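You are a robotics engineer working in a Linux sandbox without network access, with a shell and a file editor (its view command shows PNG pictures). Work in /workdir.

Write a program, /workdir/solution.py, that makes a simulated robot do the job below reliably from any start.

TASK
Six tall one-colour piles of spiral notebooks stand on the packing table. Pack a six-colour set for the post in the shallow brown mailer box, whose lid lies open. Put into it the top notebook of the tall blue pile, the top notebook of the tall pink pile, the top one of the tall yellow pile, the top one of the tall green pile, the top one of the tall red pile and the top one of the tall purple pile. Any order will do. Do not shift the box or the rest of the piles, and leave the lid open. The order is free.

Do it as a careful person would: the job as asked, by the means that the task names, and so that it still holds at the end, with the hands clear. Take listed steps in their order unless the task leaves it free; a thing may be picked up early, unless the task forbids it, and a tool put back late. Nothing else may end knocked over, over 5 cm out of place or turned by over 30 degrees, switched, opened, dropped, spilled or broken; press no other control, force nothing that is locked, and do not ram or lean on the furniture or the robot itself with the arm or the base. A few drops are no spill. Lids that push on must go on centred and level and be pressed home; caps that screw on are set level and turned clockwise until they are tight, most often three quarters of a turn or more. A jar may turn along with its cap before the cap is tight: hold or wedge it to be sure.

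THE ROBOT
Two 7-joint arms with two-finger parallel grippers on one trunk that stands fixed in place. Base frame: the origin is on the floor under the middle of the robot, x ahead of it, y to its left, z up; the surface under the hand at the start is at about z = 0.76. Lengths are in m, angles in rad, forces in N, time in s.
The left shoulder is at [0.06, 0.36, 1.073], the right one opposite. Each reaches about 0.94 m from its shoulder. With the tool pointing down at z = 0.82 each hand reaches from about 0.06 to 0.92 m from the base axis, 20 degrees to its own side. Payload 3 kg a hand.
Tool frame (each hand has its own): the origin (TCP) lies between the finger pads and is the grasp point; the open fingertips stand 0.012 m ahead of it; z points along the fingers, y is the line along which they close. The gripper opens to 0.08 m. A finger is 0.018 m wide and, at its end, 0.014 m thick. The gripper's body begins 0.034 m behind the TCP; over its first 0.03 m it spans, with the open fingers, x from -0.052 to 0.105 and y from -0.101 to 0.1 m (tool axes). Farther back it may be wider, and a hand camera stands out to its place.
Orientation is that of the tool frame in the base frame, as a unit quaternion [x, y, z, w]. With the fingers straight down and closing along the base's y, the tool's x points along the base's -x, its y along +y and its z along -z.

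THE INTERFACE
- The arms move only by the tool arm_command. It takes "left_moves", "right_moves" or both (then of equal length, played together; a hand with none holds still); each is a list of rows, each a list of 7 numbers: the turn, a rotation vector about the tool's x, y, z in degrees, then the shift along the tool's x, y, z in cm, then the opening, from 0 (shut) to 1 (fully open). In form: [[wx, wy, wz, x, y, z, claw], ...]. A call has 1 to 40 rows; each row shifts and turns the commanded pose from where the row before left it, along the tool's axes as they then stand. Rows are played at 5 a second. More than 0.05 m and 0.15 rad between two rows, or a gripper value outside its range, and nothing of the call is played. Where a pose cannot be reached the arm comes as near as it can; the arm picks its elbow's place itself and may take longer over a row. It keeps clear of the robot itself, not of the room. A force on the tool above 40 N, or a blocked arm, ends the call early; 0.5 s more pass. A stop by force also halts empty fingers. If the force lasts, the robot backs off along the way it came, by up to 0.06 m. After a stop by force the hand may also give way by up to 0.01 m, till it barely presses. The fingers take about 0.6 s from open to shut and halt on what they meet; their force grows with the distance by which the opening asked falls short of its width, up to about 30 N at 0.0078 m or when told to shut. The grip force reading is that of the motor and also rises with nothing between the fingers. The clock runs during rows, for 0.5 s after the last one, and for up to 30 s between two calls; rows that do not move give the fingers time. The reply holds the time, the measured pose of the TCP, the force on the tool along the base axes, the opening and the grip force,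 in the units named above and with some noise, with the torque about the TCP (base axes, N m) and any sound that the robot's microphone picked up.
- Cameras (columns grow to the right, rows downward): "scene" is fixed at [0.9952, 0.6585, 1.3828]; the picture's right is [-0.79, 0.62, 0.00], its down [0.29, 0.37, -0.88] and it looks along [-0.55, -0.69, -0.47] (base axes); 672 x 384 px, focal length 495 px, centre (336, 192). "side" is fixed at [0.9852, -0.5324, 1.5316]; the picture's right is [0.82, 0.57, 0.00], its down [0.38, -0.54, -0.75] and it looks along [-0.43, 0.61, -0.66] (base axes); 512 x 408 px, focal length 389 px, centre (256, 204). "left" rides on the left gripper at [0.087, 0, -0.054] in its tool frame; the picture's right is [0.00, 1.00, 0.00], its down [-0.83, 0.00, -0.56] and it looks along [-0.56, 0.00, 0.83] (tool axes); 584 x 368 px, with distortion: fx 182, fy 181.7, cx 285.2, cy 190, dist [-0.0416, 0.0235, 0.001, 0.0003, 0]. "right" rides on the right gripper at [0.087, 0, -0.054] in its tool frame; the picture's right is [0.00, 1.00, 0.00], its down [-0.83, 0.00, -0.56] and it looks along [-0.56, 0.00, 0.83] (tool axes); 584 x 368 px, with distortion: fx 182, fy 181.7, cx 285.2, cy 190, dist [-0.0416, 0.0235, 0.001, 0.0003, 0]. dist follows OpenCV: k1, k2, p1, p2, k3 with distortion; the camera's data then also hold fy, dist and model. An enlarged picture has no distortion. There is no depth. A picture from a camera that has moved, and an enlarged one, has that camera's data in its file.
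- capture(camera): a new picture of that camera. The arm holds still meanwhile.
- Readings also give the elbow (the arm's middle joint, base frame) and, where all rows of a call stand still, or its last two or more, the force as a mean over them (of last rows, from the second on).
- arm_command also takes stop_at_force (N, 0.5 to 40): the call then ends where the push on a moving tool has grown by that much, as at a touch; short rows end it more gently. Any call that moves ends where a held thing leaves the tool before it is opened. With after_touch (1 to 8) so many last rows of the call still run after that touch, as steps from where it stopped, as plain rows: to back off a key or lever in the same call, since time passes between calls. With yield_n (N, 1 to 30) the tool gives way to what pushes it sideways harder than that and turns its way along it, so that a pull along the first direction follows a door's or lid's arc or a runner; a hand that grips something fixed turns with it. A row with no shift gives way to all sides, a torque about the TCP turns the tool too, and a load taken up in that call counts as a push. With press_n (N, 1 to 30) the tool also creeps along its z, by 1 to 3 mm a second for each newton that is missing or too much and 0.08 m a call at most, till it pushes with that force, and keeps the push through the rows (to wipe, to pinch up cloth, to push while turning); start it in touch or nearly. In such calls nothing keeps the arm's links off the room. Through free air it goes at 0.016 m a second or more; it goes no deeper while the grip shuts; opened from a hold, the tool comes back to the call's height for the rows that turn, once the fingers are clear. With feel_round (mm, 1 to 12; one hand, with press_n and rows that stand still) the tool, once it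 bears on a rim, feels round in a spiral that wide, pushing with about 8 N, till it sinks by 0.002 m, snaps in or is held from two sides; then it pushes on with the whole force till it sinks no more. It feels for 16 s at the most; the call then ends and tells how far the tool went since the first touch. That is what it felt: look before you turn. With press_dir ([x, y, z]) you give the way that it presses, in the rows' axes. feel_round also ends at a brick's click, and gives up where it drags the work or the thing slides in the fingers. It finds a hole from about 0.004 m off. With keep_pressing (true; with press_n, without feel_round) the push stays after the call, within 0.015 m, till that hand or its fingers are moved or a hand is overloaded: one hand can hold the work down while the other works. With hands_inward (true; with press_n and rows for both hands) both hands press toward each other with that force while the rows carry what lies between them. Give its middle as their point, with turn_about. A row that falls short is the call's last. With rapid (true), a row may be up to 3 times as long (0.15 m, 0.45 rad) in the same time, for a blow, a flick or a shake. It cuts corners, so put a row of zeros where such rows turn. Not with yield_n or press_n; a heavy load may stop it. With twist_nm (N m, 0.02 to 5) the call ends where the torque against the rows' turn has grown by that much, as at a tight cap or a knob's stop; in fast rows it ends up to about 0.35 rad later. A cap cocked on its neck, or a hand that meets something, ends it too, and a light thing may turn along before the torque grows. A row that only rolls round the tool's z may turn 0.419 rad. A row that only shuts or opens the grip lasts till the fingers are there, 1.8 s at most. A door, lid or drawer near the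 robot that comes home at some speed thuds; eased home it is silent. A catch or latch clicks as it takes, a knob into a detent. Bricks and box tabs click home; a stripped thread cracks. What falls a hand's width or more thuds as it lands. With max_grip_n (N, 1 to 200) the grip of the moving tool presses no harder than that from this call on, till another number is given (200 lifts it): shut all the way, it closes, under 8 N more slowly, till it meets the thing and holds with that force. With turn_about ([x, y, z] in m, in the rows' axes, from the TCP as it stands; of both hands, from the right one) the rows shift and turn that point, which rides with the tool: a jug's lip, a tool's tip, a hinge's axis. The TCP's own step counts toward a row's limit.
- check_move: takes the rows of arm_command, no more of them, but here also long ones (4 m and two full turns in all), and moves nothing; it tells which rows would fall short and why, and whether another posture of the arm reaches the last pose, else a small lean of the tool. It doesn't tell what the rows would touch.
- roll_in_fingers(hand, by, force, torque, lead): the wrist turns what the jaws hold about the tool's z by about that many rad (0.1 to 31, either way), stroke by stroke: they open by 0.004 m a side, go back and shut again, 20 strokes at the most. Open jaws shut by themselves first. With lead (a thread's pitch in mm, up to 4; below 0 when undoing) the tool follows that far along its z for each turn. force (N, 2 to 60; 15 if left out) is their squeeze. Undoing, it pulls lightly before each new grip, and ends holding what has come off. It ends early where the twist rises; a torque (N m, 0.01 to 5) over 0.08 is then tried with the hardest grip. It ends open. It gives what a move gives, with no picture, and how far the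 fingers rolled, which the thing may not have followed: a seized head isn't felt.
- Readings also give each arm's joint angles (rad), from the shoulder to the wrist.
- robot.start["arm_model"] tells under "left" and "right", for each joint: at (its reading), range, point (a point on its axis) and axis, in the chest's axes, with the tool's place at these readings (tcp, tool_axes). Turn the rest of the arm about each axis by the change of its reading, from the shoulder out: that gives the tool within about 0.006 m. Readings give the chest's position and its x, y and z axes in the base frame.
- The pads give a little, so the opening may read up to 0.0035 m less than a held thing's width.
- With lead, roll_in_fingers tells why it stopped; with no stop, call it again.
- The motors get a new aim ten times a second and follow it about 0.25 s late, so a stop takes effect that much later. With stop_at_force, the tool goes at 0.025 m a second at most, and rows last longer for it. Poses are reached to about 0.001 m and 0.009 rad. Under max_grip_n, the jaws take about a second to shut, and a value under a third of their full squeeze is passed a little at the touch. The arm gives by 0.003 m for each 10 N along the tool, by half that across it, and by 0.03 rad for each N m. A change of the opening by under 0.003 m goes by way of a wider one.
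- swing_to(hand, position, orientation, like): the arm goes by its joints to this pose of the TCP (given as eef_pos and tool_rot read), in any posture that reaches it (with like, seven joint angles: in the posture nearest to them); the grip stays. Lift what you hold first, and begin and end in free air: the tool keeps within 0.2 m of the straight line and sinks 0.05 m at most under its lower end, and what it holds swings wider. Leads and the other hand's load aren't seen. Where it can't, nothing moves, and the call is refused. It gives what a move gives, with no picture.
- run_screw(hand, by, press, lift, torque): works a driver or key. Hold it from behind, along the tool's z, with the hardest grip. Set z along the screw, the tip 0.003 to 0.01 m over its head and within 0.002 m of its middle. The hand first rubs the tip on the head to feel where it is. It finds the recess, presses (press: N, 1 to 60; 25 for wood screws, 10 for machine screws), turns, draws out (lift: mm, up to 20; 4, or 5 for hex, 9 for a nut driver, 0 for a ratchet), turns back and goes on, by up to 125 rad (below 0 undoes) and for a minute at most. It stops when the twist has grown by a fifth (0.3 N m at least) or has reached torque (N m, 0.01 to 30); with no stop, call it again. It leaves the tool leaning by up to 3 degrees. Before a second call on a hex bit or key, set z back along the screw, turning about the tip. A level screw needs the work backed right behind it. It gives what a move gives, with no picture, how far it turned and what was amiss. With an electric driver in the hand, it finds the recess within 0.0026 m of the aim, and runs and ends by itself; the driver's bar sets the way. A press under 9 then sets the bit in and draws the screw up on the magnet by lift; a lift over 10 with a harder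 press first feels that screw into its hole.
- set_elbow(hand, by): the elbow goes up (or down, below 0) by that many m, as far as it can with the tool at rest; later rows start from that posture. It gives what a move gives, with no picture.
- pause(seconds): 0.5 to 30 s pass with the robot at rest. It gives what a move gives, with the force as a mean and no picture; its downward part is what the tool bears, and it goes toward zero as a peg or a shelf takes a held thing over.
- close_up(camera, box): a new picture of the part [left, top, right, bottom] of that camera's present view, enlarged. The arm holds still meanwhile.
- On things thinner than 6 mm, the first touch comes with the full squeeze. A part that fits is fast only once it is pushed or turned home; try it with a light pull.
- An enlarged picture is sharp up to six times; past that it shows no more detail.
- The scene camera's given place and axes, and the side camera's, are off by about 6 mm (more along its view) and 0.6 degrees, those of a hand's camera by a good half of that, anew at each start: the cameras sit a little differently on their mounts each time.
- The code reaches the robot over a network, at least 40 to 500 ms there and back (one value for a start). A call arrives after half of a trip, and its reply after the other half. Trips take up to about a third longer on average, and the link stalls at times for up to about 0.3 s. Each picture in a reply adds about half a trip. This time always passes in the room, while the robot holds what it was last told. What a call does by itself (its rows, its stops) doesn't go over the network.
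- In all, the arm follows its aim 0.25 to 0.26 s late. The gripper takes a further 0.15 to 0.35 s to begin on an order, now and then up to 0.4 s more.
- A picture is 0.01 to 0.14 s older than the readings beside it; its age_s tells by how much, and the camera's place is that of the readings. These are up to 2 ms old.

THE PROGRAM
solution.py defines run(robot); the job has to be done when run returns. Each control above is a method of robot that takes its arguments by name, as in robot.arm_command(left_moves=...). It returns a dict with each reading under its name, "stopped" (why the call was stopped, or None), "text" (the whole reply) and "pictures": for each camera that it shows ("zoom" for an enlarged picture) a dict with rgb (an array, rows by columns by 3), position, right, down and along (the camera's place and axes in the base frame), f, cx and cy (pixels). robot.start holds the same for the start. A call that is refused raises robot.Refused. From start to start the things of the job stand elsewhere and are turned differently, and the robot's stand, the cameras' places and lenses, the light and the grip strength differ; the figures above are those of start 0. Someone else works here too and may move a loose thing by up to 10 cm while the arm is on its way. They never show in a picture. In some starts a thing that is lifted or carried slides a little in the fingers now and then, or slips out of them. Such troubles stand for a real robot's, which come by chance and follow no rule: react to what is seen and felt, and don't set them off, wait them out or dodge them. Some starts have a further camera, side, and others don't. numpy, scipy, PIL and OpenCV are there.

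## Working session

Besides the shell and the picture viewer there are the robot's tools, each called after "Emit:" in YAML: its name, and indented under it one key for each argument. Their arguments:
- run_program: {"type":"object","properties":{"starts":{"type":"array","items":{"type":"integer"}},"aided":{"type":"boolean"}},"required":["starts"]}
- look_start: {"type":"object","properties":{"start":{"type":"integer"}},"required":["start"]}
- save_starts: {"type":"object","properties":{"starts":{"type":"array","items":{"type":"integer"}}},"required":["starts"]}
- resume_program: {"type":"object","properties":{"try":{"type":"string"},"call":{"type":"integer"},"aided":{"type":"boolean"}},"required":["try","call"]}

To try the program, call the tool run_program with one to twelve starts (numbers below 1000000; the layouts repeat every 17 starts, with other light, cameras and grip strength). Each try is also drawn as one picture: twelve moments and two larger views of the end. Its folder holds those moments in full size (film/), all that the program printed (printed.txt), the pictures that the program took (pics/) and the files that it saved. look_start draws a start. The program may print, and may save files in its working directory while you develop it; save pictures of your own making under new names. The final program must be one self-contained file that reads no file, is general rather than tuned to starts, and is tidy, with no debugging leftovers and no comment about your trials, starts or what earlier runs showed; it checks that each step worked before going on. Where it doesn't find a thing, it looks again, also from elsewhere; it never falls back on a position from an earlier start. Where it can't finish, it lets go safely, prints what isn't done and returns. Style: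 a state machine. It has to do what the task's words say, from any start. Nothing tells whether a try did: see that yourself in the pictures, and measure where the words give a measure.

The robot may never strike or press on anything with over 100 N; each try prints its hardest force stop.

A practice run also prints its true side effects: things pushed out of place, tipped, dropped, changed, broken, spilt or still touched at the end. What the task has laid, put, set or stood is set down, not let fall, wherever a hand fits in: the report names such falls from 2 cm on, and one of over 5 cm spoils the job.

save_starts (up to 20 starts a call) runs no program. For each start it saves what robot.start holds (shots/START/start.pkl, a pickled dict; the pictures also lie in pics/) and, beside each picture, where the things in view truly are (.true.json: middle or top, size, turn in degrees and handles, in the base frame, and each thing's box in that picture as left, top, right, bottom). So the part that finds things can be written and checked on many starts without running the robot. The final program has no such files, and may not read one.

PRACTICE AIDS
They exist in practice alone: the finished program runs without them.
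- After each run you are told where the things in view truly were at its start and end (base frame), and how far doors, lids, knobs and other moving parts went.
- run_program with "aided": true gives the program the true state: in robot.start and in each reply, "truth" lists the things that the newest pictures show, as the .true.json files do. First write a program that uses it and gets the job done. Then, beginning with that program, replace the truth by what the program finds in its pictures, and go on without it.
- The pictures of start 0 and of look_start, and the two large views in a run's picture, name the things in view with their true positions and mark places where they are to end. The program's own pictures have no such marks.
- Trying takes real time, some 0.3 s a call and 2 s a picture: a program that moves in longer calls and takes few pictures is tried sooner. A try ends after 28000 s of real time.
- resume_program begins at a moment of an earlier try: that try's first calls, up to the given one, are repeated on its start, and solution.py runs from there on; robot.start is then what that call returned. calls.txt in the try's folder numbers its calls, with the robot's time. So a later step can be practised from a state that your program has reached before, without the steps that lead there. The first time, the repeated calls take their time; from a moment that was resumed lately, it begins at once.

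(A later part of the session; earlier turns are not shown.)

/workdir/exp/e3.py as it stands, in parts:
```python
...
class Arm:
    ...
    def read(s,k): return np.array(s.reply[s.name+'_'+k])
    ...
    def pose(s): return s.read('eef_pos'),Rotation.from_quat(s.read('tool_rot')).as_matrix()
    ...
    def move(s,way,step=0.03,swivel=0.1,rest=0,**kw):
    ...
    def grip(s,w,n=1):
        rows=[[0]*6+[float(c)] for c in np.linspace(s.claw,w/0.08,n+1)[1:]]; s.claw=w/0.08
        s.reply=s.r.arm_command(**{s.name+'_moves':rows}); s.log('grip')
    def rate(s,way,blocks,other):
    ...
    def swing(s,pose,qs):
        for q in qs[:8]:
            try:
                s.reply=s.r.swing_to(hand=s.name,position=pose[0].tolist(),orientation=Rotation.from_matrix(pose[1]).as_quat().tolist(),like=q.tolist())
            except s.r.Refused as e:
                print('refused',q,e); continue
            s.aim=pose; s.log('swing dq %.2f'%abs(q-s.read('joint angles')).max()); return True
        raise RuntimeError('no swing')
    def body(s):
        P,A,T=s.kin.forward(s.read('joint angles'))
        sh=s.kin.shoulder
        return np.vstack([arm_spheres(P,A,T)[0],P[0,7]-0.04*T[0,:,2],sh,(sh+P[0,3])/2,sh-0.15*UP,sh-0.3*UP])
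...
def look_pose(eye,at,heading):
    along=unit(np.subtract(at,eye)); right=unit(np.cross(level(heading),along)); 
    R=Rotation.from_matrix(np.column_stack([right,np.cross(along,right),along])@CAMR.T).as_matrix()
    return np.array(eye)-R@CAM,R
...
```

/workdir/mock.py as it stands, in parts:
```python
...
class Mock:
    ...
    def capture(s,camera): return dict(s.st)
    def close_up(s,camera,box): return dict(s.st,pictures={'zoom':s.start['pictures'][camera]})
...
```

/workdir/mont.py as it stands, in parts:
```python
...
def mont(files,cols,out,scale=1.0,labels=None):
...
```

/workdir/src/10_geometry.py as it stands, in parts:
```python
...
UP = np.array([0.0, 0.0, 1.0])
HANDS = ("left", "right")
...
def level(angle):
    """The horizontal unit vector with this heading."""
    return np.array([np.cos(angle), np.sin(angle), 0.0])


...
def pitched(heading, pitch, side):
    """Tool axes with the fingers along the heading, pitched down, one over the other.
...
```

```bash
cd /workdir && cat exp/e3.py && cat mock.py && cat mont.py
```

```text
import pickle
np.set_printoptions(precision=3,suppress=True,linewidth=200)
RIDGE_Z=-0.005
HAND_SPHERES=np.array([[x,y,z,r] for x in(-0.012,0.012) for y in(-0.09,-0.045,0,0.045,0.09) for z,r in((-0.044,0.01),(-0.09,0.018))]+[[0.091,0,-0.063,0.018],[-0.035,0,-0.062,0.02]])
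ARM_RADII=np.array([0.09,0.08,0.08,0.065,0.06,0.06,0.065,0.06])
def arm_spheres(points,axes,tool):
    e,w,t,z=points[:,3],points[:,4],points[:,7],tool[:,:,2]
    return np.stack([e,(2*e+w)/3,(e+2*w)/3,w,w+0.06*axes[:,5],w-0.06*axes[:,5],t-0.21*z,t-0.13*z],1)
def clearance(c,r,blocks):
    out=np.full(len(c),1.0)
    for (mid,yaw,half,top) in blocks:
        d=c-mid; loc=np.stack([abs(d@level(yaw))-half[0],abs(d@level(yaw+np.pi/2))-half[1],c[...,2]-top],-1)
        out=np.minimum(out,(np.linalg.norm(np.maximum(loc,0),axis=-1)-r).min(1))
    return out
def between(a,b,step,swivel):
    rv=turn_of(a[1].T@b[1]); n=max(1,int(np.ceil(max(np.linalg.norm(b[0]-a[0])/step,np.linalg.norm(rv)/swivel)-1e-6)))
    return [(a[0]+(b[0]-a[0])*k/n,a[1]@turn(rv*k/n)) for k in range(1,n+1)]
class Arm:
    def __init__(s,robot,name):
        s.r=robot; s.name=name; st=robot.start; s.reply=st
        s.kin=Kinematics(st['arm_model'][name],st['chest position'],st['chest axes']); s.aim=s.pose; s.claw=1.0
    def read(s,k): return np.array(s.reply[s.name+'_'+k])
    @property
    def pose(s): return s.read('eef_pos'),Rotation.from_quat(s.read('tool_rot')).as_matrix()
    def log(s,what):
        p,R=s.pose
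        print('%6.1f'%s.reply['time_s'],s.name[0],what,'err',np.round(1000*(p-s.aim[0]),1),'%.2f'%np.degrees(np.linalg.norm(turn_of(R@s.aim[1].T))),'F',s.read('force'),'w',s.read('grip_width'),'q',s.read('joint angles').round(2),s.reply['stopped'] or '',[l for l in s.reply['text'].split('\n') if not l.startswith(('left','right','chest','time'))] or '')
    def move(s,way,step=0.03,swivel=0.1,rest=0,**kw):
        rows=[]
        for goal in way:
            for p,R in between(s.aim,goal,step,swivel):
                rows.append([*np.degrees(turn_of(s.aim[1].T@R)),*(100*s.aim[1].T@(p-s.aim[0])),s.claw]); s.aim=(p,R)
        rows=np.array(rows+[[0]*6+[s.claw]]*rest).tolist()
        for i in range(0,len(rows),40):
            s.reply=s.r.arm_command(**{s.name+'_moves':rows[i:i+40]},**kw)
            if s.reply['stopped']: s.log('move'); s.aim=s.pose; return False
        s.log('move'); return True
    def grip(s,w,n=1):
        rows=[[0]*6+[float(c)] for c in np.linspace(s.claw,w/0.08,n+1)[1:]]; s.claw=w/0.08
        s.reply=s.r.arm_command(**{s.name+'_moves':rows}); s.log('grip')
    def rate(s,way,blocks,other):
        q=q0=s.kin.postures(*way[0])
        if not len(q): return q,np.zeros(0)
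        cost=np.zeros(len(q)); ok=np.ones(len(q),bool)
        poses=[way[0]]+[p for a,b in zip(way,way[1:]) for p in between(a,b,0.04,0.2)]
        for pose in poses:
            q,reached=s.kin.solve(q,*pose,6); P,A,T=s.kin.forward(q)
            sv=np.linalg.svd(s.kin.jacobian(P,A),compute_uv=False)[:,-1]; m=np.minimum(q-s.kin.low,s.kin.high-q).min(1)
            c=arm_spheres(P,A,T); room=clearance(c,ARM_RADII,blocks)
            apart=np.linalg.norm(c[:,:,None]-other,axis=-1).min((1,2))-0.2
            ok&=reached&(room>0.005)&(apart>0)&(P[:,3,2]>1.08)
            cost=np.maximum(cost,0.1/(sv+0.003)+0.25/(m+0.05)+0.05/(np.maximum(room,0)+0.005)+0.05/(np.maximum(apart,0)+0.02))
        cost=cost+0.3*np.linalg.norm(q0-s.read('joint angles'),axis=1)
        order=[i for i in np.argsort(cost) if ok[i]]
        return q0[order],cost[order]
    def swing(s,pose,qs):
        for q in qs[:8]:
            try:
                s.reply=s.r.swing_to(hand=s.name,position=pose[0].tolist(),orientation=Rotation.from_matrix(pose[1]).as_quat().tolist(),like=q.tolist())
            except s.r.Refused as e:
                print('refused',q,e); continue
            s.aim=pose; s.log('swing dq %.2f'%abs(q-s.read('joint angles')).max()); return True
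        raise RuntimeError('no swing')
    def body(s):
        P,A,T=s.kin.forward(s.read('joint angles'))
        sh=s.kin.shoulder
        return np.vstack([arm_spheres(P,A,T)[0],P[0,7]-0.04*T[0,:,2],sh,(sh+P[0,3])/2,sh-0.15*UP,sh-0.3*UP])
CAM=np.array([0.087,0,-0.054]); CAMR=np.array([[0,1,0],[-0.826,0,-0.5636],[-0.5636,0,0.826]]).T
def look_pose(eye,at,heading):
    along=unit(np.subtract(at,eye)); right=unit(np.cross(level(heading),along)); 
    R=Rotation.from_matrix(np.column_stack([right,np.cross(along,right),along])@CAMR.T).as_matrix()
    return np.array(eye)-R@CAM,R
def ridge_pose(ridge,heading,pitch,side,w=0.08):
    R=pitched(heading,pitch,side)
    return ridge+side*R[:,1]*(w/2-0.0005)-R[:,2]*RIDGE_Z,R
def run(robot):
    arms={h:Arm(robot,h) for h in HANDS}; oth={'left':arms['right'],'right':arms['left']}
    rec=[]
    def snap(arm,tag,pts=None):
        if pts is None: r=robot.capture(camera=arm.name); pic=r['pictures'][arm.name]
        else:
            p,R=arm.pose; d=(np.array(pts)-p-R@CAM)@R@CAMR; uv=d[:,:2]/d[:,2:]*182+[287,187]
            lo=np.clip(uv.min(0)-8,0,[560,340]); hi=np.clip(uv.max(0)+8,lo+20,[584,368])
            r=robot.close_up(camera=arm.name,box=[int(v) for v in(*lo,*hi)]); pic=r['pictures']['zoom']
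        rec.append((tag,arm.name,arm.pose,{k:v for k,v in pic.items()},r['truth'])); return r['truth']
    def nearest(truth,name,p): return min([t for t in truth if t['name']==name],key=lambda t:np.linalg.norm(np.array(t['centre'])-p),default=None)
    def st(arm,p):
        t=nearest(arm.reply['truth'],'spiral notebook',p); print('            book',t and (t['centre'],t['yaw'],t['tilt'],t['foot_top_z']))
    truth=robot.start['truth']; box=nearest(truth,'mailer box',0)
    nb=[t for t in truth if t['name']=='spiral notebook']
    tops=sorted([t for t in nb if not any(abs(o['centre'][1]-t['centre'][1])<0.05 and o['centre'][2]>t['centre'][2] for o in nb)],key=lambda t:t['centre'][1])
    def blocks():
        c=np.array(box['centre']); y=np.radians(box['yaw'])
        return [(c,y,(9,9),0.76),(c,y,(0.13,0.09),0.824),(c-0.2*level(y),y,(0.07,0.09),0.85),(c-0.36*level(y),y,(0.1,0.14),0.885),(np.zeros(3),0,(0.03,0.03),2)]+[(np.array(t['centre'])+[0.012,0,0],0,(0.075,0.055),t['centre'][2]+0.006) for t in tops]
    def goto(arm,way):
        qs,c=arm.rate(way,blocks(),oth[arm.name].body()); print('   cost',c[:1],len(c)); arm.swing(way[0],qs)
    def park(arm):
        sg=1 if arm.name=='left' else -1
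        goto(arm,[look_pose([0.25,sg*0.75,1.35],[0.45,sg*0.6,0.76],-sg*0.3)])
    try:
        park(arms['left'])
        for arm in (arms['right'],arms['left']):
            sg=1 if arm.name=='left' else -1
            for eye,at,hd in (([0.36,0.2,1.33],[0.52,0.14,0.76],0),([0.55,0.3,1.24],[0.68,0.05,0.8],-1.2),([0.62,-0.02,1.22],[0.72,0.15,0.8],1.0),([0.6,0.2,1.17],[0.66,0.17,0.8],0),([0.5,0.15,1.13],[0.78,0.1,0.85],0)):
                m=np.array([1,sg,1]); goto(arm,[look_pose(eye*m,at*m,hd*sg)]); tr=snap(arm,'survey'); box=nearest(tr,'mailer box',0) or box
            if sg<0: park(arm)
        print(box)
        last='left'; heights={1:0,-1:0}
        order=[0,1,2,5,4,3] if box['centre'][1]<0 else [5,4,3,0,1,2]
        for n,i in enumerate(order):
            t=tops[i]; c=np.array(t['centre']); arm=arms['right' if i<3 else 'left']
            print('=== book',i,c)
            if last!=arm.name: park(arms[last])
            last=arm.name; hd=level(0); th=np.radians(48)
            far=c+hd*0.0625-UP*0.004+[0,0.003,0]; L=0.125-0.0065
            def pickway(side):
                arc=lambda a:ridge_pose(far+L*(-hd*np.cos(a)+UP*np.sin(a)),0,th,side)
                p,R=arc(0); a0=th-np.radians(14)
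                top=arc(a0)[0]
                return [(p-hd*0.08+UP*0.13,R),(p-hd*0.02+UP*0.07,R),(p-hd*0.035+UP*0.005,R),(p-hd*0.025-UP*0.005,R),(p-UP*0.005,R)]+[arc(a) for a in np.linspace(0,a0,7)]+[(top+UP*0.03,R),(top-hd*0.1+UP*0.13,R)]
            tp=np.radians(57)
            def placeway(side,slot,sign,end):
                c=np.array(box['centre']); y=np.radians(box['yaw']); head=y+sign*np.pi/2; h=level(head)
                foot=c+level(y)*slot*0.058+h*(0.087-0.013); foot[2]=0.763+heights[slot]
                def arc(a,pitch,w=0.08,L=0.118): return ridge_pose(foot+L*(-h*np.cos(a)+UP*np.sin(a)),head,pitch,side,w)
                p,R=arc(tp,tp,0.009)
                while True:
                    low=0.828-(0.029*np.sin(end)-0.055*np.cos(end)); a1=np.arcsin(max(low-foot[2],0.024)/0.118)
                    if end-a1<np.radians(69): break
                    end-=0.01
                hi=p.copy(); hi[2]=1.13; v=hi-arm.kin.shoulder; v[2]=0; hi-=unit(v)*max(0,np.linalg.norm(v)-0.68)
                way=[(hi,R),(p+UP*0.1,R),(p+UP*0.018,R),(p,R)]+[(arc(a,pp)[0]+h*f,arc(a,pp)[1]) for a,pp,f in zip(np.linspace(tp-np.radians(17.3),a1,7),np.linspace(tp,end,7),np.linspace(0,0.01,7))]
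                e,E=way[-1]
                return way+[(e-h*0.018,E),(e-h*0.018+UP*0.06,E)],foot
            def options(sides):
                out=[]
                for side in sides:
                  for slot in (1,-1):
                    if heights[slot]>heights[-slot]: continue
                    for sign in (1,-1):
                        for end in (90,80,70,60):
                            way,foot=placeway(side,slot,sign,np.radians(end)); qs,cs=arm.rate(way,blocks(),oth[arm.name].body())
                            if len(cs): out.append((round(cs[0]+(90-end)*0.2,2),side,slot,sign,end))
                            if len(cs) and cs[0]<5: break
                return sorted(out)
            pc={sd:arm.rate(pickway(sd),blocks(),oth[arm.name].body())[1] for sd in(1,-1)}
            op=options([sd for sd in pc if len(pc[sd])]); print({k:v[:1] for k,v in pc.items()},[tuple(map(float,o)) for o in op[:5]])
            side=min(op,key=lambda o:o[0]+pc[o[1]][0])[1]
            way=pickway(side); goto(arm,way)
            pts=[c+[a,b,0] for a in(-0.07,0.07) for b in(-0.05,0.05)]
            arm.move(way[1:2],rest=1); tr=snap(arm,'inspect%d'%i,pts); print('  now',nearest(tr,'spiral notebook',c+UP*0.003)['centre']-c)
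            arm.move(way[2:3],rest=1); snap(arm,'inspect%d'%i,pts)
            arm.move(way[3:5],step=0.006,rest=1); arm.move(way[5:12],step=0.006); st(arm,c+UP*0.04)
            arm.grip(0.016,6); arm.grip(0); st(arm,c+UP*0.05)
            arm.move(way[12:],step=0.02); snap(arm,'held%d'%i,[arm.aim[0]+arm.aim[1]@[a,b,cc] for a in(-0.045,0.05) for b in(-0.02,0.02) for cc in(-0.015,0.12)]); st(arm,arm.aim[0])
            _,_,slot,sign,end=options([side])[0]; way,foot=placeway(side,slot,sign,np.radians(end)); goto(arm,way)
            tr=snap(arm,'boxhigh'); b2=nearest(tr,'mailer box',0)
            moved=np.linalg.norm(np.subtract(b2['centre'],box['centre']))>0.004
            if moved:
                print('BOX MOVED',b2); box=b2; _,_,slot,sign,end=options([side])[0]; way,foot=placeway(side,slot,sign,np.radians(end)); goto(arm,way)
            arm.move(way[1:2]); tr=snap(arm,'boxlow'); print('  box',nearest(tr,'mailer box',0)['centre'],'foot',foot,end)
            t=nearest(tr,'spiral notebook',arm.aim[0]); print('  in hand',(t['centre']-arm.pose[0])@arm.pose[1])
            if arm.read('grip_width')<0.004: print('LOST'); arm.grip(0.08); arm.move(way[:1]); continue
            arm.move(way[2:3],step=0.02); st(arm,foot+UP*0.07)
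            arm.move([(way[3][0]-UP*0.004,way[3][1])],step=0.0015,stop_at_force=2.0); st(arm,foot+UP*0.06)
            print('   touch dz',arm.pose[0]-way[3][0])
            arm.grip(0.04); arm.move([(arm.aim[0]+arm.aim[1][:,2]*0.005,arm.aim[1])]); arm.grip(0.08); st(arm,foot+UP*0.05)
            arm.move(way[5:8],step=0.006); st(arm,foot+UP*0.05); arm.move(way[8:11],step=0.006); st(arm,arm.aim[0]+UP*0.03)
            arm.move(way[11:12],step=0.002); st(arm,arm.aim[0]+UP*0.03)
            arm.move([way[12],way[1]]); snap(arm,'placed%d'%i); arm.move(way[:1]); heights[slot]+=0.01
        c=np.array(box['centre']); goto(arm,[look_pose(c+[0,0,0.33]+unit((arm.kin.shoulder-c)*[1,1,0])*0.15,c,np.arctan2(*(c-arm.kin.shoulder)[1::-1]))]); snap(arm,'final',[c+[a,b,0] for a in(-.14,.14) for b in(-.14,.14)])
    finally:
        pickle.dump(rec,open('rec.pkl','wb')); print(' '*3000)
import pickle,json,glob,sys,runpy,io,contextlib,time,os
exec(open('/workdir/src/10_geometry.py').read())
class Mock:
    class Refused(Exception): pass
    def __init__(s,i):
        s.start=pickle.load(open(f'/workdir/shots/{i}/start.pkl','rb')); th={}
        for f in glob.glob(f'/workdir/shots/{i}/pics/*.true.json'):
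            for t in json.load(open(f))['things']: th[(t['name'],tuple(t['centre']))]=t
        s.start['truth']=list(th.values()); s.st=dict(s.start); s.st['text']='time'
        s.K={h:Kinematics(s.start['arm_model'][h],s.start['chest position'],s.start['chest axes']) for h in HANDS}
    def set(s,h,p,R,q):
        q,ok=s.K[h].solve(q,p,R,30)
        if not ok[0]: print('MOCK UNREACHED',h,p)
        s.st[h+'_eef_pos']=list(p); s.st[h+'_tool_rot']=list(Rotation.from_matrix(R).as_quat()); s.st[h+'_joint angles']=list(q[0])
    def swing_to(s,hand,position,orientation,like):
        s.set(hand,np.array(position),Rotation.from_quat(orientation).as_matrix(),like); return dict(s.st)
    def arm_command(s,left_moves=None,right_moves=None,**k):
        for h,rows in(('left',left_moves),('right',right_moves)):
            for r in rows or []:
                R=Rotation.from_quat(s.st[h+'_tool_rot']).as_matrix()
                s.set(h,s.st[h+'_eef_pos']+R@r[3:6]/100,R@turn(np.radians(r[:3])),s.st[h+'_joint angles']); s.st[h+'_grip_width']=max(0.008,r[6]*0.08)
        return dict(s.st)
    def capture(s,camera): return dict(s.st)
    def close_up(s,camera,box): return dict(s.st,pictures={'zoom':s.start['pictures'][camera]})
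if __name__=='__main__':
    run=runpy.run_path('/workdir/solution.py')['run']; os.chdir('/tmp')
    for i in map(int,sys.argv[1:]):
        print('#### layout',i); t=time.time()
        try: run(Mock(i))
        except Exception as e:
            import traceback; print('FAIL',traceback.format_exc()[-600:])
        print('#### secs',round(time.time()-t))
import cv2,numpy as np,sys,os
def mont(files,cols,out,scale=1.0,labels=None):
    ims=[]
    for i,f in enumerate(files):
        im=cv2.imread(f) if isinstance(f,str) else f
        if im is None: continue
        im=cv2.resize(im,None,fx=scale,fy=scale,interpolation=cv2.INTER_CUBIC if scale>1 else cv2.INTER_AREA)
        cv2.putText(im,str(labels[i] if labels else i),(4,18),0,0.6,(0,255,255),2)
        ims.append(im)
    h=max(i.shape[0] for i in ims);w=max(i.shape[1] for i in ims)
    rows=-(-len(ims)//cols)
    o=np.zeros((rows*h,cols*w,3),np.uint8)
    for k,im in enumerate(ims):
        o[k//cols*h:k//cols*h+im.shape[0],k%cols*w:k%cols*w+im.shape[1]]=im
    cv2.imwrite(out,o)
if __name__=='__main__':
    mont(sys.argv[4:],int(sys.argv[2]),sys.argv[1],float(sys.argv[3]),[os.path.basename(f)[:-4] for f in sys.argv[4:]])
```

```bash
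cd /workdir && ls runs/006_start16 runs/006_start16/film && grep -n "left the tool" runs/006_*/printed.txt | cut -c1-300; grep -h "in hand" runs/006_*/printed.txt | head -60
```

```text
runs/006_start16:
calls.txt
film
film.png
pics
printed.txt
rec.pkl
solution.py

runs/006_start16/film:
00_0s.png
01_18s.png
02_35s.png
03_61s.png
04_78s.png
05_96s.png
06_116s.png
07_139s.png
08_165s.png
09_207s.png
10_247s.png
11_282s.png
runs/006_start16/printed.txt:78:  96.1 r move err [ 26.6  -0.7 -25.8] 0.37 F [-0.1  0.1  0.8] w 0.0 q [ 0.49  0.54 -0.3   1.55 -0.12  0.36 -1.18] stopped in row 10 (right hand): the held thing left the tool; the commanded pose is now the measured one ['stopped in row 10 (right hand): the held thing 
  in hand [-0.004 -0.     0.057]
  in hand [-0.004 -0.001  0.065]
  in hand [0.002 0.    0.061]
  in hand [ 0.005 -0.001  0.058]
  in hand [0.008 0.001 0.057]
  in hand [0.005 0.001 0.061]
  in hand [-0.003 -0.001  0.067]
  in hand [-0.003 -0.     0.064]
  in hand [-0.002  0.     0.056]
  in hand [0.005 0.001 0.056]
  in hand [0.004 0.    0.057]
  in hand [0.005 0.    0.059]
  in hand [0.004 0.001 0.059]
  in hand [-0.111  0.095  0.165]
  in hand [0.004 0.    0.068]
  in hand [-0.004  0.001  0.057]
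  in hand [-0.004 -0.001  0.06 ]
  in hand [-0.002 -0.001  0.058]
  in hand [ 0.005 -0.001  0.071]
  in hand [ 0.004 -0.     0.058]
  in hand [ 0.005 -0.001  0.06 ]
  in hand [0.003 0.    0.059]
  in hand [0.006 0.001 0.058]
  in hand [0.001 0.001 0.06 ]
  in hand [-0.003  0.     0.055]
  in hand [-0.003 -0.     0.062]
  in hand [-0.002  0.     0.057]
  in hand [0.004 0.    0.056]
  in hand [0.004 0.001 0.059]
  in hand [0.004 0.    0.057]
  in hand [ 0.005 -0.001  0.059]
  in hand [0.004 0.001 0.064]
  in hand [0.005 0.001 0.059]
  in hand [-0.005  0.001  0.058]
  in hand [-0.005  0.     0.061]
  in hand [-0.002 -0.     0.057]
  in hand [-0.005 -0.001  0.056]
  in hand [-0.001 -0.     0.07 ]
  in hand [-0.002 -0.     0.056]
  in hand [0.005 0.    0.059]
  in hand [0.004 0.001 0.062]
  in hand [0.005 0.    0.057]
  in hand [0.004 0.    0.056]
  in hand [ 0.004 -0.001  0.057]
  in hand [0.005 0.    0.059]
  in hand [-0.005  0.     0.057]
  in hand [-0.005  0.001  0.059]
  in hand [-0.001  0.001  0.057]
```

View /workdir/start0/pics/000_scene.png

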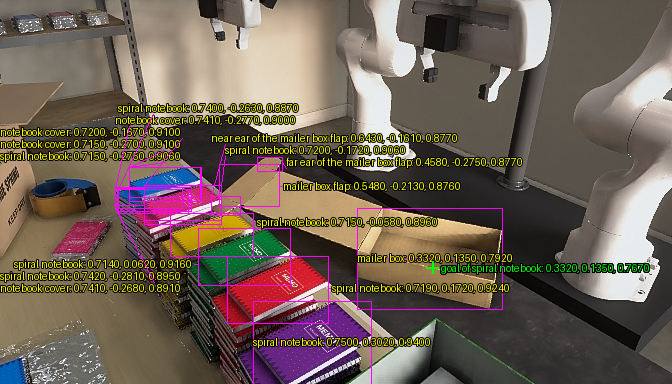

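```bash
cd /workdir && cat > showrec.py <<'E'
import pickle,sys,cv2,re
from mont import mont
rec=pickle.load(open(sys.argv[1]+'/rec.pkl','rb'))
sel=[r for r in rec if re.match(sys.argv[2],r[0])]
print([(r[0],r[1],r[3]['rgb'].shape) for r in sel])
mont([r[3]['rgb'][...,::-1].copy() for r in sel],int(sys.argv[3]),'v/a.png',float(sys.argv[4]),[r[0]+r[1][0] for r in sel])
E
python3 showrec.py runs/006_start0 survey 3 1.0; sed -n 60,85p runs/006_start16/printed.txt | cut -c1-250
```

```text
[('survey', 'right', (368, 584, 3)), ('survey', 'right', (368, 584, 3)), ('survey', 'right', (368, 584, 3)), ('survey', 'right', (368, 584, 3)), ('survey', 'right', (368, 584, 3)), ('survey', 'left', (368, 584, 3)), ('survey', 'left', (368, 584, 3)), ('survey', 'left', (368, 584, 3)), ('survey', 'left', (368, 584, 3)), ('survey', 'left', (368, 584, 3))]
            book ([0.642, -0.229, 0.789], 11.0, 19, [0.762, 0.815])
  74.0 r move err [ 0.6 -0.5  0.6] 0.13 F [-0.4 -0.4 -0.2] w 0.0803 q [ 0.36  0.59 -0.08  2.    0.    0.56  0.1 ]  
            book ([0.641, -0.227, 0.769], 10.0, 1, [0.762, 0.777])
  76.2 r move err [ 0.1 -0.4 -0.1] 0.14 F [ 0.5 -0.9 -0.7] w 0.0803 q [ 0.65  0.37 -0.3   1.92 -0.54  1.05  0.5 ]  
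  78.1 r move err [-1.1  0.8  0.6] 0.17 F [ 0.1  0.  -0.5] w 0.0803 q [ 0.66  0.19 -0.28  1.72 -0.52  1.39  0.34]  
=== book 1 [ 0.92  -0.172  0.906]
{1: array([3.096]), -1: array([2.786])} [(2.69, -1.0, -1.0, -1.0, 90.0), (2.78, 1.0, -1.0, 1.0, 90.0), (3.15, 1.0, -1.0, -1.0, 90.0), (3.26, -1.0, -1.0, 1.0, 90.0)]
   cost [2.786] 44
  81.7 r swing dq 0.04 err [-0.2 -0.2 -0.3] 0.08 F [-0.9  0.3 -0.7] w 0.0803 q [ 0.57  0.51 -0.37  1.71 -0.13  0.24 -1.15]  
  83.0 r move err [ 0.  -0.  -0.3] 0.20 F [ 0.   0.5 -0.9] w 0.0803 q [ 0.45  0.77 -0.28  1.43 -0.08  0.26 -1.19]  
  now [0. 0. 0.]
  84.6 r move err [-0.3 -0.7 -0. ] 0.08 F [0.  0.7 0.6] w 0.0803 q [ 0.47  0.83 -0.3   1.51 -0.09  0.12 -1.14]  
  87.1 r move err [-0.7 -0.1 -0. ] 0.08 F [ 0.2 -0.3  0.5] w 0.0803 q [ 0.4   0.96 -0.25  1.3  -0.08  0.2  -1.16]  
  90.3 r move err [-0.6  0.3  0.5] 0.08 F [0.  0.  0.4] w 0.0803 q [ 0.37  0.92 -0.22  1.17 -0.08  0.36 -1.21]  
            book ([0.936, -0.173, 0.939], 89.0, 34, [0.899, 0.979])
  92.5 r grip err [-0.6  0.2  0.2] 0.08 F [-0.2 -0.7 -0.1] w 0.0162 q [ 0.37  0.92 -0.22  1.17 -0.08  0.36 -1.21]  
  93.7 r grip err [-0.5  0.2  0.7] 0.23 F [ 0.8 -0.3  1.5] w 0.0085 q [ 0.37  0.92 -0.22  1.17 -0.08  0.36 -1.2 ]  
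            book ([0.96, -0.173, 0.948], 90.0, 45, [0.899, 0.997])
  96.1 r move err [ 26.6  -0.7 -25.8] 0.37 F [-0.1  0.1  0.8] w 0.0 q [ 0.49  0.54 -0.3   1.55 -0.12  0.36 -1.18] stopped in row 10 (right hand): the held thing left the tool; the commanded pose is now the measured one ['stopped in row 10 (right hand
            book ([0.944, -0.17, 0.896], 95.0, 2, [0.888, 0.903])
   cost [3.064] 37
  99.4 r swing dq 0.04 err [-0.4  0.2  0.7] 0.16 F [-0.1 -0.2 -0.8] w 0.0 q [-0.57 -0.28  0.94  2.14 -0.35  1.28  0.27]  
 101.4 r move err [ 0.2  0.6 -0.4] 0.21 F [ 0.3 -0.4 -0.2] w 0.0 q [-0.59  0.12  1.03  2.31 -0.77  1.09  0.73]  
  box [0.584, -0.213, 0.792] foot [ 0.541 -0.296  0.763] 90
  in hand [-0.111  0.095  0.165]
LOST
```

View /workdir/v/a.png

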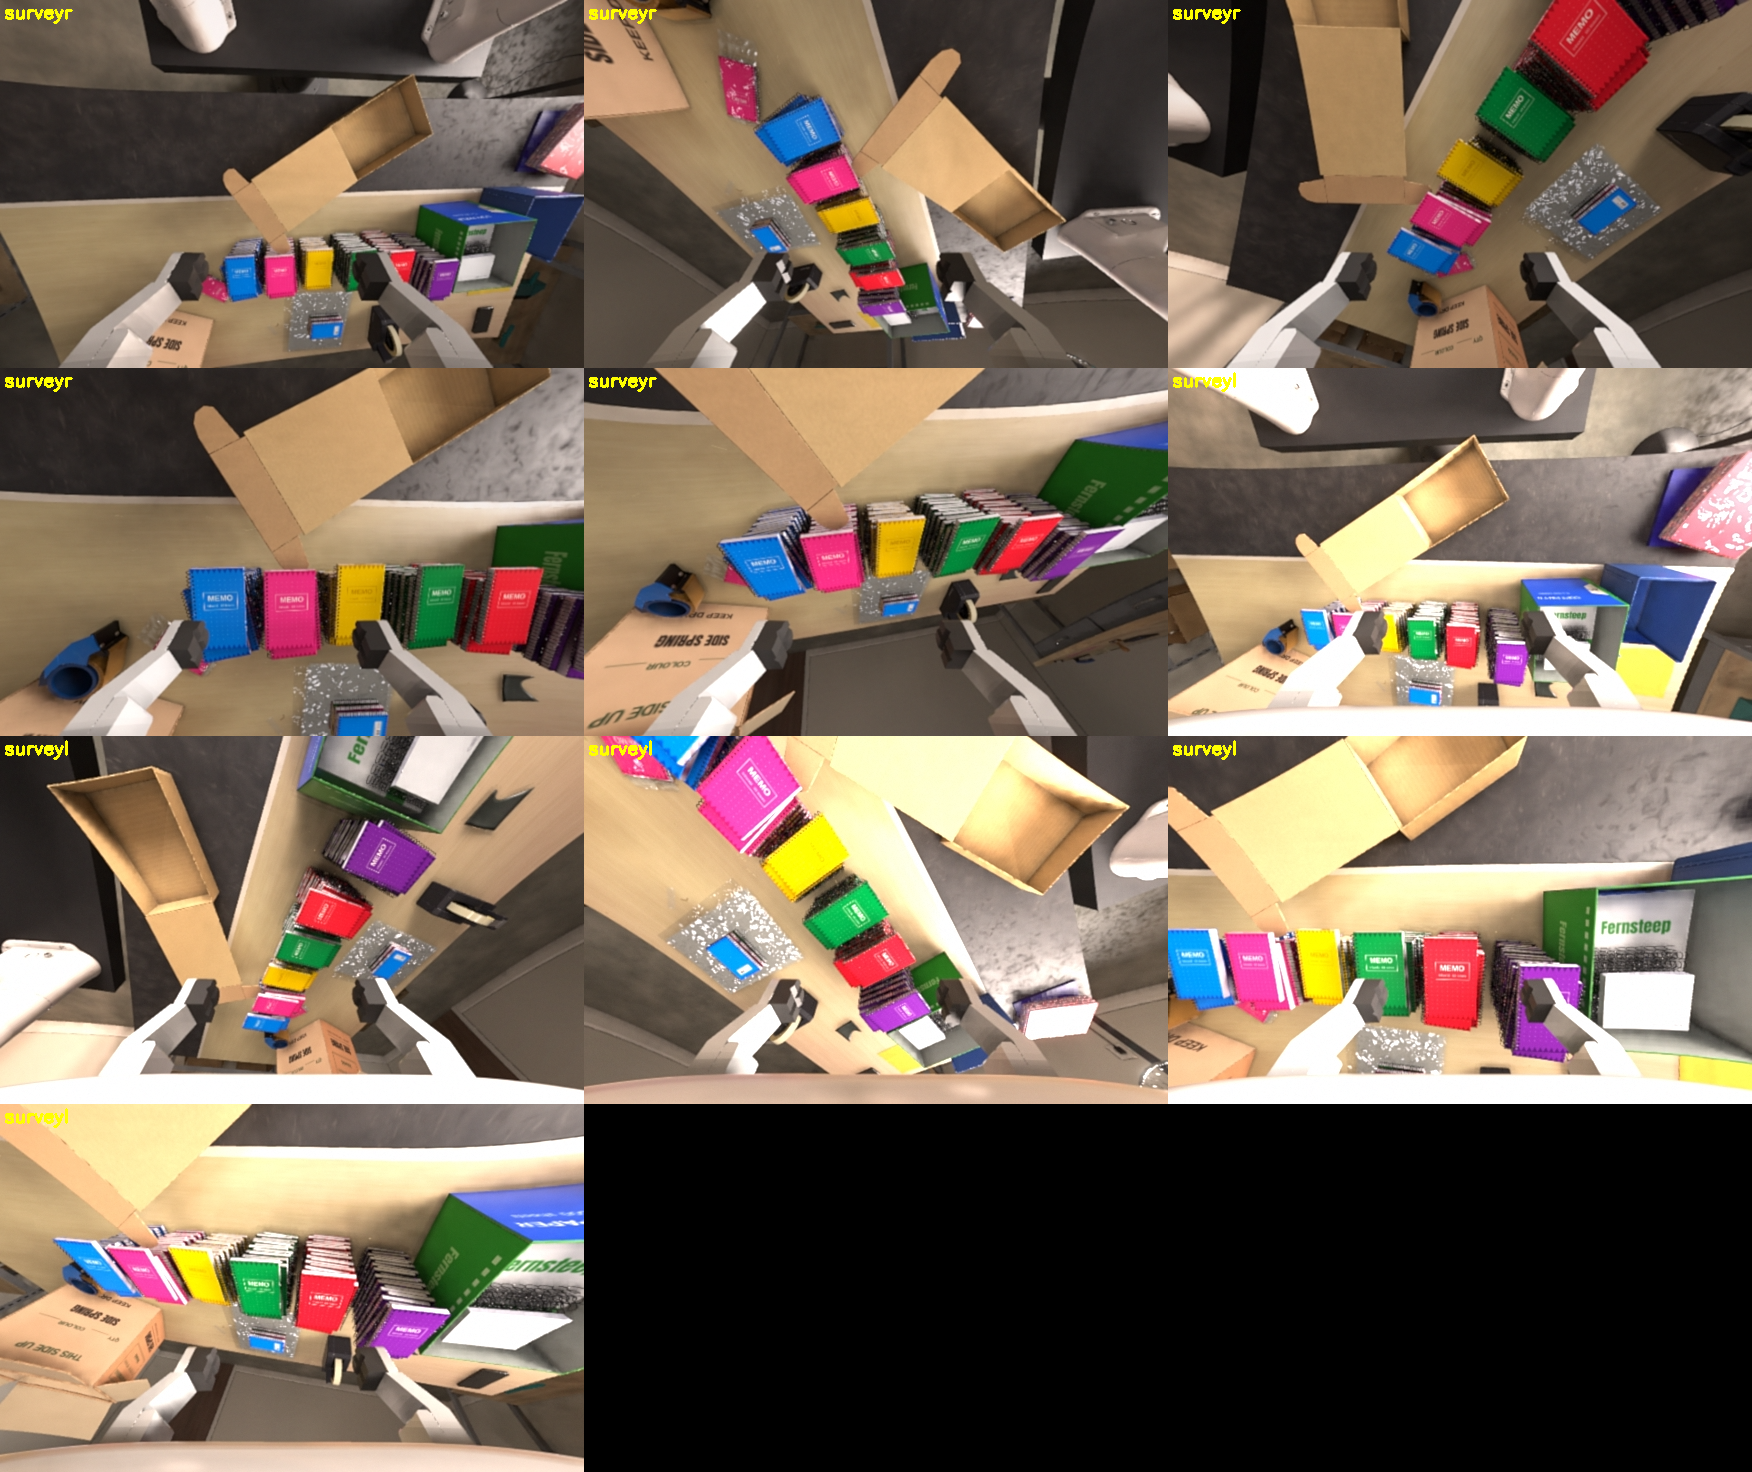

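```bash
cd /workdir && python3 showrec.py runs/006_start0 '(inspect|held)' 6 0.55
```

```text
[('inspect5', 'left', (372, 584, 3)), ('inspect5', 'left', (372, 584, 3)), ('held5', 'left', (372, 584, 3)), ('inspect4', 'left', (372, 584, 3)), ('inspect4', 'left', (372, 584, 3)), ('held4', 'left', (372, 584, 3)), ('inspect3', 'left', (372, 584, 3)), ('inspect3', 'left', (372, 584, 3)), ('held3', 'left', (372, 584, 3)), ('inspect0', 'right', (372, 584, 3)), ('inspect0', 'right', (372, 584, 3)), ('held0', 'right', (372, 584, 3)), ('inspect1', 'right', (372, 584, 3)), ('inspect1', 'right', (372, 584, 3)), ('held1', 'right', (372, 584, 3)), ('inspect2', 'right', (372, 584, 3)), ('inspect2', 'right', (372, 584, 3)), ('held2', 'right', (372, 584, 3))]
```

View /workdir/v/a.png

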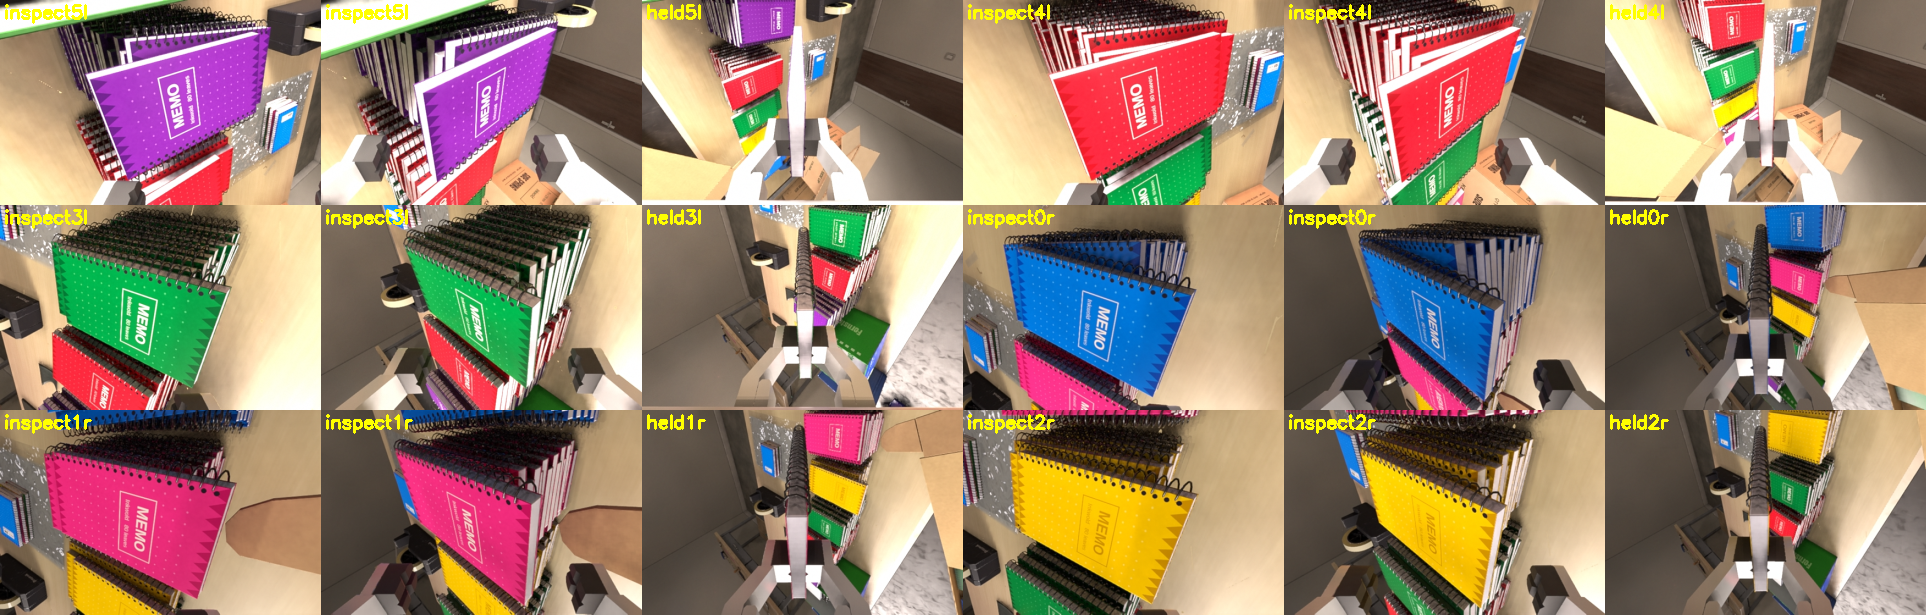

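```bash
cd /workdir && cat > an1.py <<'E'
import pickle,glob,re,numpy as np
np.set_printoptions(precision=1,suppress=True,linewidth=200)
for d in sorted(glob.glob('runs/00[56]_*')):
    rec=pickle.load(open(d+'/rec.pkl','rb')); txt=open(d+'/printed.txt').read().split('=== book')[1:]
    print(d); k=-1; line=''
    for tag,h,(p,R),pic,tr in rec:
        if tag.startswith('held'):
            if line: print(line)
            k+=1; b=re.findall(r'book \(\[(.*?)\], (.*?), (\d+)',txt[k]); c=np.array(list(map(float,re.search(r'\[(.*?)\]',txt[k]).group(1).split())))
            g=np.array(eval(b[1][0])); th=np.radians(48); a=np.radians(34)
            tcp=c+[0.0625-0.1185*np.cos(a)+0.0395*np.sin(th)+0.005*np.cos(th),0,-0.004+0.1185*np.sin(a)+0.0395*np.cos(th)-0.005*np.sin(th)]
            line='  %s grip %.1f tilt %s |'%(tag,1000*(g-tcp)@[np.cos(th),0,-np.sin(th)],b[1][2])
        if tag.startswith(('held','box')):
            t=min([t for t in tr if t['name']=='spiral notebook'],key=lambda t:np.linalg.norm(t['centre']-p))
            line+=' %s t%d'%(1000*(t['centre']-p)@R,t['tilt'])
    print(line)
E
python3 an1.py
```

```text
runs/005_start2
  held0 grip 56.1 tilt 44 | [ 5.1 -0.7 57.9] t47 [ 4.5 -0.7 58. ] t57 [ 4.7  0.2 58.2] t57
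  held1 grip 56.1 tilt 45 | [ 4.  -0.5 56.8] t47 [ 4.   0.4 57. ] t57 [ 4.2  0.4 57.6] t58
  held2 grip 54.0 tilt 45 | [ 4.2  0.1 55.7] t48 [ 3.7 -0.  56.1] t58 [ 3.7  0.7 55.7] t58
  held5 grip 54.7 tilt 46 | [-4.8  0.1 55.6] t48 [-4.2  0.2 56.3] t57 [-4.6  0.1 55.9] t57
  held4 grip 56.2 tilt 45 | [-3.4  0.6 57.3] t47 [-4.3  0.6 57.2] t56 [-4.4  0.2 57.3] t57
  held3 grip 53.4 tilt 46 | [-2.5  0.1 55.3] t48 [-2.8 -0.  55.3] t57 [-1.9  0.  55.7] t57
runs/006_start0
  held5 grip 55.9 tilt 47 | [-4.2  0.2 56.9] t48 [-4.8 -0.3 56.7] t57 [-4.3 -0.2 57.2] t57
  held4 grip 64.9 tilt 43 | [-4.1  1.6 64.7] t46 [-5.  -1.  65.4] t58 [-3.9 -1.2 65.2] t58
  held3 grip 59.4 tilt 46 | [ 2.5 -1.1 60.4] t47 [ 2.  -0.1 60. ] t57 [ 1.8  0.1 61. ] t57
  held0 grip 57.3 tilt 47 | [ 5.2 -0.5 58.1] t47 [ 5.1 -0.5 57.7] t57 [ 4.9 -0.6 58.1] t57
  held1 grip 56.7 tilt 47 | [ 9.3 -0.3 56.9] t47 [ 8.8  0.6 57.2] t58 [ 8.5  0.6 57.2] t58
  held2 grip 59.3 tilt 45 | [ 4.6 -0.6 60. ] t47 [ 5.7  0.4 60.6] t58 [ 4.7  0.8 60.8] t58
runs/006_start1
  held5 grip 55.9 tilt 47 | [-3.7  1.7 62.9] t47 [-4.2  0.9 63.4] t56 [-2.9 -1.1 67. ] t58
  held4 grip 59.4 tilt 46 | [-4.9  0.7 59.6] t47 [-4.5  1.  59. ] t57 [-3.5 -0.1 63.9] t57
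  held3 grip 55.2 tilt 47 | [-1.8  0.3 55.1] t48 [-2.4 -0.6 55.8] t57 [-2.2  0.  55.6] t57
  held0 grip 55.9 tilt 47 | [ 4.2  0.  56.4] t48 [ 4.4  0.5 55.9] t57 [ 4.8  0.6 56.1] t57
  held1 grip 57.3 tilt 47 | [ 3.4 -0.6 57.5] t47 [ 4.   0.2 58.1] t57 [ 4.   0.2 57.4] t57
  held2 grip 57.2 tilt 46 | [ 3.2 -1.  57.4] t47 [ 4.3 -0.1 58.1] t58 [ 5.1  0.5 58.8] t57
runs/006_start16
  held0 grip 58.0 tilt 46 | [ 4.5 -1.1 58.1] t48 [ 4.3  0.8 59.1] t58 [ 3.5  0.7 59.1] t57
  held1 grip 60.7 tilt 45 | [ -0.   60.  214.8] t2 [-111.7  187.8  309.2] t1 [-111.3   95.4  164.9] t1
  held2 grip 59.3 tilt 45 | [ 6.3 -0.4 61. ] t48 [ 4.4  0.1 69. ] t57 [ 3.8  0.2 68.5] t57
  held5 grip 55.9 tilt 47 | [-3.9  0.4 56.5] t48 [-4.7  0.4 56.7] t57 [-4.2  1.1 57.1] t56
  held4 grip 58.7 tilt 46 | [-4.6 -0.  58.8] t47 [-4.  -1.  59.3] t58 [-4.1 -0.7 59.6] t58
  held3 grip 57.3 tilt 47 | [-2.   0.4 58.1] t48 [-2.2 -1.1 57.9] t58 [-2.  -0.8 58. ] t58
runs/006_start3
  held0 grip 62.8 tilt 44 | [ 4.1 -1.  63.7] t46 [ 3.8  0.6 70.2] t57 [ 4.7 -0.5 70.8] t57
  held1 grip 56.6 tilt 47 | [ 3.2 -0.8 57.8] t47 [ 3.7  0.4 58. ] t57 [ 3.7 -0.  57.5] t57
  held2 grip 58.7 tilt 46 | [ 5.  -1.4 59. ] t47 [ 4.3 -0.4 59.5] t57 [ 5.  -0.7 59.7] t57
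  held5 grip 55.9 tilt 47 | [ 3.8 -1.3 56.4] t47 [ 2.6  1.1 57.7] t58 [ 3.5  0.4 58.7] t58
  held4 grip 57.3 tilt 47 | [ 5.  -0.4 57.5] t47 [ 4.8  1.1 57.8] t58 [ 5.6  1.3 57.9] t58
  held3 grip 56.7 tilt 46 | [ 3.  -1.  59.4] t47 [ 2.   0.8 59.2] t58 [ 1.4  1.4 59.9] t58
runs/006_start4
  held5 grip 53.8 tilt 48 | [-4.   0.3 54.2] t48 [-3.4  0.2 54.7] t57 [-3.3  0.2 54.7] t57
  held4 grip 58.0 tilt 47 | [-4.3  0.6 58.5] t47 [-3.6  1.  61.6] t56 [-3.1 -0.3 61.5] t57
  held3 grip 55.9 tilt 47 | [-2.7  0.4 56.5] t48 [-1.6 -0.8 57.1] t57 [-1.5  0.1 56.9] t57
  held0 grip 55.9 tilt 47 | [ 3.8 -0.7 55.1] t48 [ 4.5  0.7 55.6] t58 [ 4.1  0.4 55.6] t58
  held1 grip 58.7 tilt 46 | [ 4.1 -1.  57.8] t47 [ 4.3  0.2 59. ] t57 [ 4.2  0.7 58.8] t57
  held2 grip 55.9 tilt 46 | [ 3.3 -0.3 57.2] t47 [ 4.3  0.1 57.2] t57 [ 3.7  0.2 57.2] t57
runs/006_start5
  held0 grip 58.7 tilt 46 | [ 4.8 -0.6 59. ] t47 [ 4.8 -0.6 59.4] t56 [ 5.3 -0.6 58.6] t56
  held1 grip 62.8 tilt 44 | [ 3.4 -1.1 62.2] t47 [ 4.1 -0.3 62.6] t57 [ 4.1  0.6 63.6] t57
  held2 grip 58.0 tilt 45 | [ 4.3 -0.2 58.9] t47 [ 4.9  0.7 58.9] t57 [ 5.2  1.1 59. ] t58
  held5 grip 57.3 tilt 47 | [-5.3  0.3 58.1] t47 [-5.5 -0.4 57.3] t56 [-5.2  0.7 57.9] t56
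  held4 grip 60.1 tilt 46 | [-4.7  0.8 61.1] t47 [-5.2  1.4 60.6] t56 [-5.2  0.3 61.1] t57
  held3 grip 56.6 tilt 47 | [-2.3  0.7 56.8] t47 [-2.7 -0.8 58.1] t57 [-2.3 -0.1 57.2] t57
runs/006_start6
  held5 grip 55.9 tilt 47 | [-4.7  0.  56.9] t48 [-3.6  0.7 56.3] t57 [-4.5 -0.9 56.4] t57
  held4 grip 59.4 tilt 46 | [-2.2  1.1 67.6] t47 [-1.6  0.4 69.1] t56 [-1.5 -0.4 70.1] t57
  held3 grip 55.9 tilt 47 | [-2.8  0.6 56.9] t47 [-2.5  0.3 55.7] t57 [-1.8 -0.1 56.2] t57
  held0 grip 58.0 tilt 46 | [ 4.2 -0.7 58.4] t47 [ 5.5 -0.1 58.8] t57 [ 4.8  0.4 58.7] t57
  held1 grip 58.0 tilt 46 | [ 4.  -0.6 57.9] t47 [ 4.4  0.9 62.4] t58 [ 4.   0.7 62.4] t58
  held2 grip 56.6 tilt 46 | [ 5.2 -1.2 57.6] t47 [ 5.4 -0.2 57.5] t57 [ 5.   0.5 57.4] t57
runs/006_start7
  held0 grip 55.9 tilt 47 | [ 4.5 -0.5 56.5] t48 [ 4.4 -0.3 56.8] t57 [ 3.9  0.5 55.9] t57
  held1 grip 56.6 tilt 47 | [ 3.5 -1.3 56.2] t47 [ 3.6 -1.5 56.6] t56 [ 3.9 -0.7 56.5] t56
  held2 grip 56.6 tilt 46 | [ 4.8 -0.7 57.9] t47 [ 4.8  0.4 58.1] t58 [ 5.4  0.2 58.7] t58
  held5 grip 55.9 tilt 47 | [-3.2  0.4 55.6] t48 [-3.7 -0.9 56.5] t58 [-4.5  0.4 56.7] t57
  held4 grip 58.0 tilt 47 | [-4.4  1.1 58.6] t47 [-5.4 -0.5 59.1] t57 [-4.9  1.2 58.9] t56
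  held3 grip 57.3 tilt 47 | [-1.3  0.8 56.6] t47 [-0.8 -1.  57.6] t58 [-1.2  1.1 56.8] t56
```

```bash
cd /workdir && python3 - <<'E'
s=open('exp/e3.py').read()
open('exp/base.py','w').write(s[:s.index('def run(robot):')])
E
cat > exp/e4.py <<'E'
def run(robot):
    arms={h:Arm(robot,h) for h in HANDS}; oth={'left':arms['right'],'right':arms['left']}
    def nearest(truth,name,p): return min([t for t in truth if t['name']==name],key=lambda t:np.linalg.norm(np.array(t['centre'])-p),default=None)
    def st(arm,p,tag=''):
        t=nearest(arm.reply['truth'],'spiral notebook',p); print('            book',tag,t and (t['centre'],t['yaw'],t['tilt'],t['foot_top_z'],'in hand',1000*(t['centre']-arm.pose[0])@arm.pose[1])); return t
    truth=robot.start['truth']; box=nearest(truth,'mailer box',0); print(box)
    nb=[t for t in truth if t['name']=='spiral notebook']
    tops=sorted([t for t in nb if not any(abs(o['centre'][1]-t['centre'][1])<0.05 and o['centre'][2]>t['centre'][2] for o in nb)],key=lambda t:t['centre'][1])
    def blocks():
        c=np.array(box['centre']); y=np.radians(box['yaw'])
        return [(c,y,(9,9),0.76),(c,y,(0.13,0.09),0.824),(c-0.2*level(y),y,(0.07,0.09),0.85),(c-0.36*level(y),y,(0.1,0.14),0.885),(np.zeros(3),0,(0.03,0.03),2)]+[(np.array(t['centre'])+[0.012,0,0],0,(0.075,0.055),t['centre'][2]+0.006) for t in tops]
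    def goto(arm,way):
        qs,c=arm.rate(way,blocks(),oth[arm.name].body()); print('   cost',c[:1],len(c)); arm.swing(way[0],qs)
    def park(arm):
        sg=1 if arm.name=='left' else -1
        goto(arm,[look_pose([0.25,sg*0.75,1.35],[0.45,sg*0.6,0.76],-sg*0.3)])
    try:
        park(arms['left']); arm=arms['right']
        R=pitched(np.pi/2,np.pi/2,1)
        for i,(w,push) in zip((0,1,2),((0.03,3),(0.03,6),(0.024,2))):
            t=tops[i]; c=np.array(t['centre']); print('=== book',t)
            coil=c+[0,-0.035,0]
            p=coil+UP*(0.004+0.012)
            goto(arm,[(p+UP*0.1,R),(p,R)]); arm.grip(w)
            arm.move([(p+UP*0.012,R)]); robot.capture(camera='right')
            arm.move([(p-UP*0.006,R)],step=0.001,stop_at_force=push); st(arm,c,'touch')
            robot.close_up(camera='right',box=[200,200,380,320])
            arm.grip(0); arm.move([],rest=2); st(arm,c,'shut')
            robot.close_up(camera='right',box=[200,200,380,320])
            arm.move([(arm.aim[0]+UP*0.015,R)],step=0.004,rest=5); st(arm,c+UP*0.015,'lifted')
            robot.close_up(camera='right',box=[150,150,430,350])
            arm.move([],rest=20); st(arm,c+UP*0.015,'lifted')
            arm.move([(arm.aim[0]-UP*0.015,R)],step=0.002,stop_at_force=2); arm.grip(0.03); arm.move([(p+UP*0.1,R)]); st(arm,c,'down')
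    finally:
        print(' '*3000)
E
cat src/10_geometry.py exp/base.py exp/e4.py > solution.py
```

```text
(no output)
```

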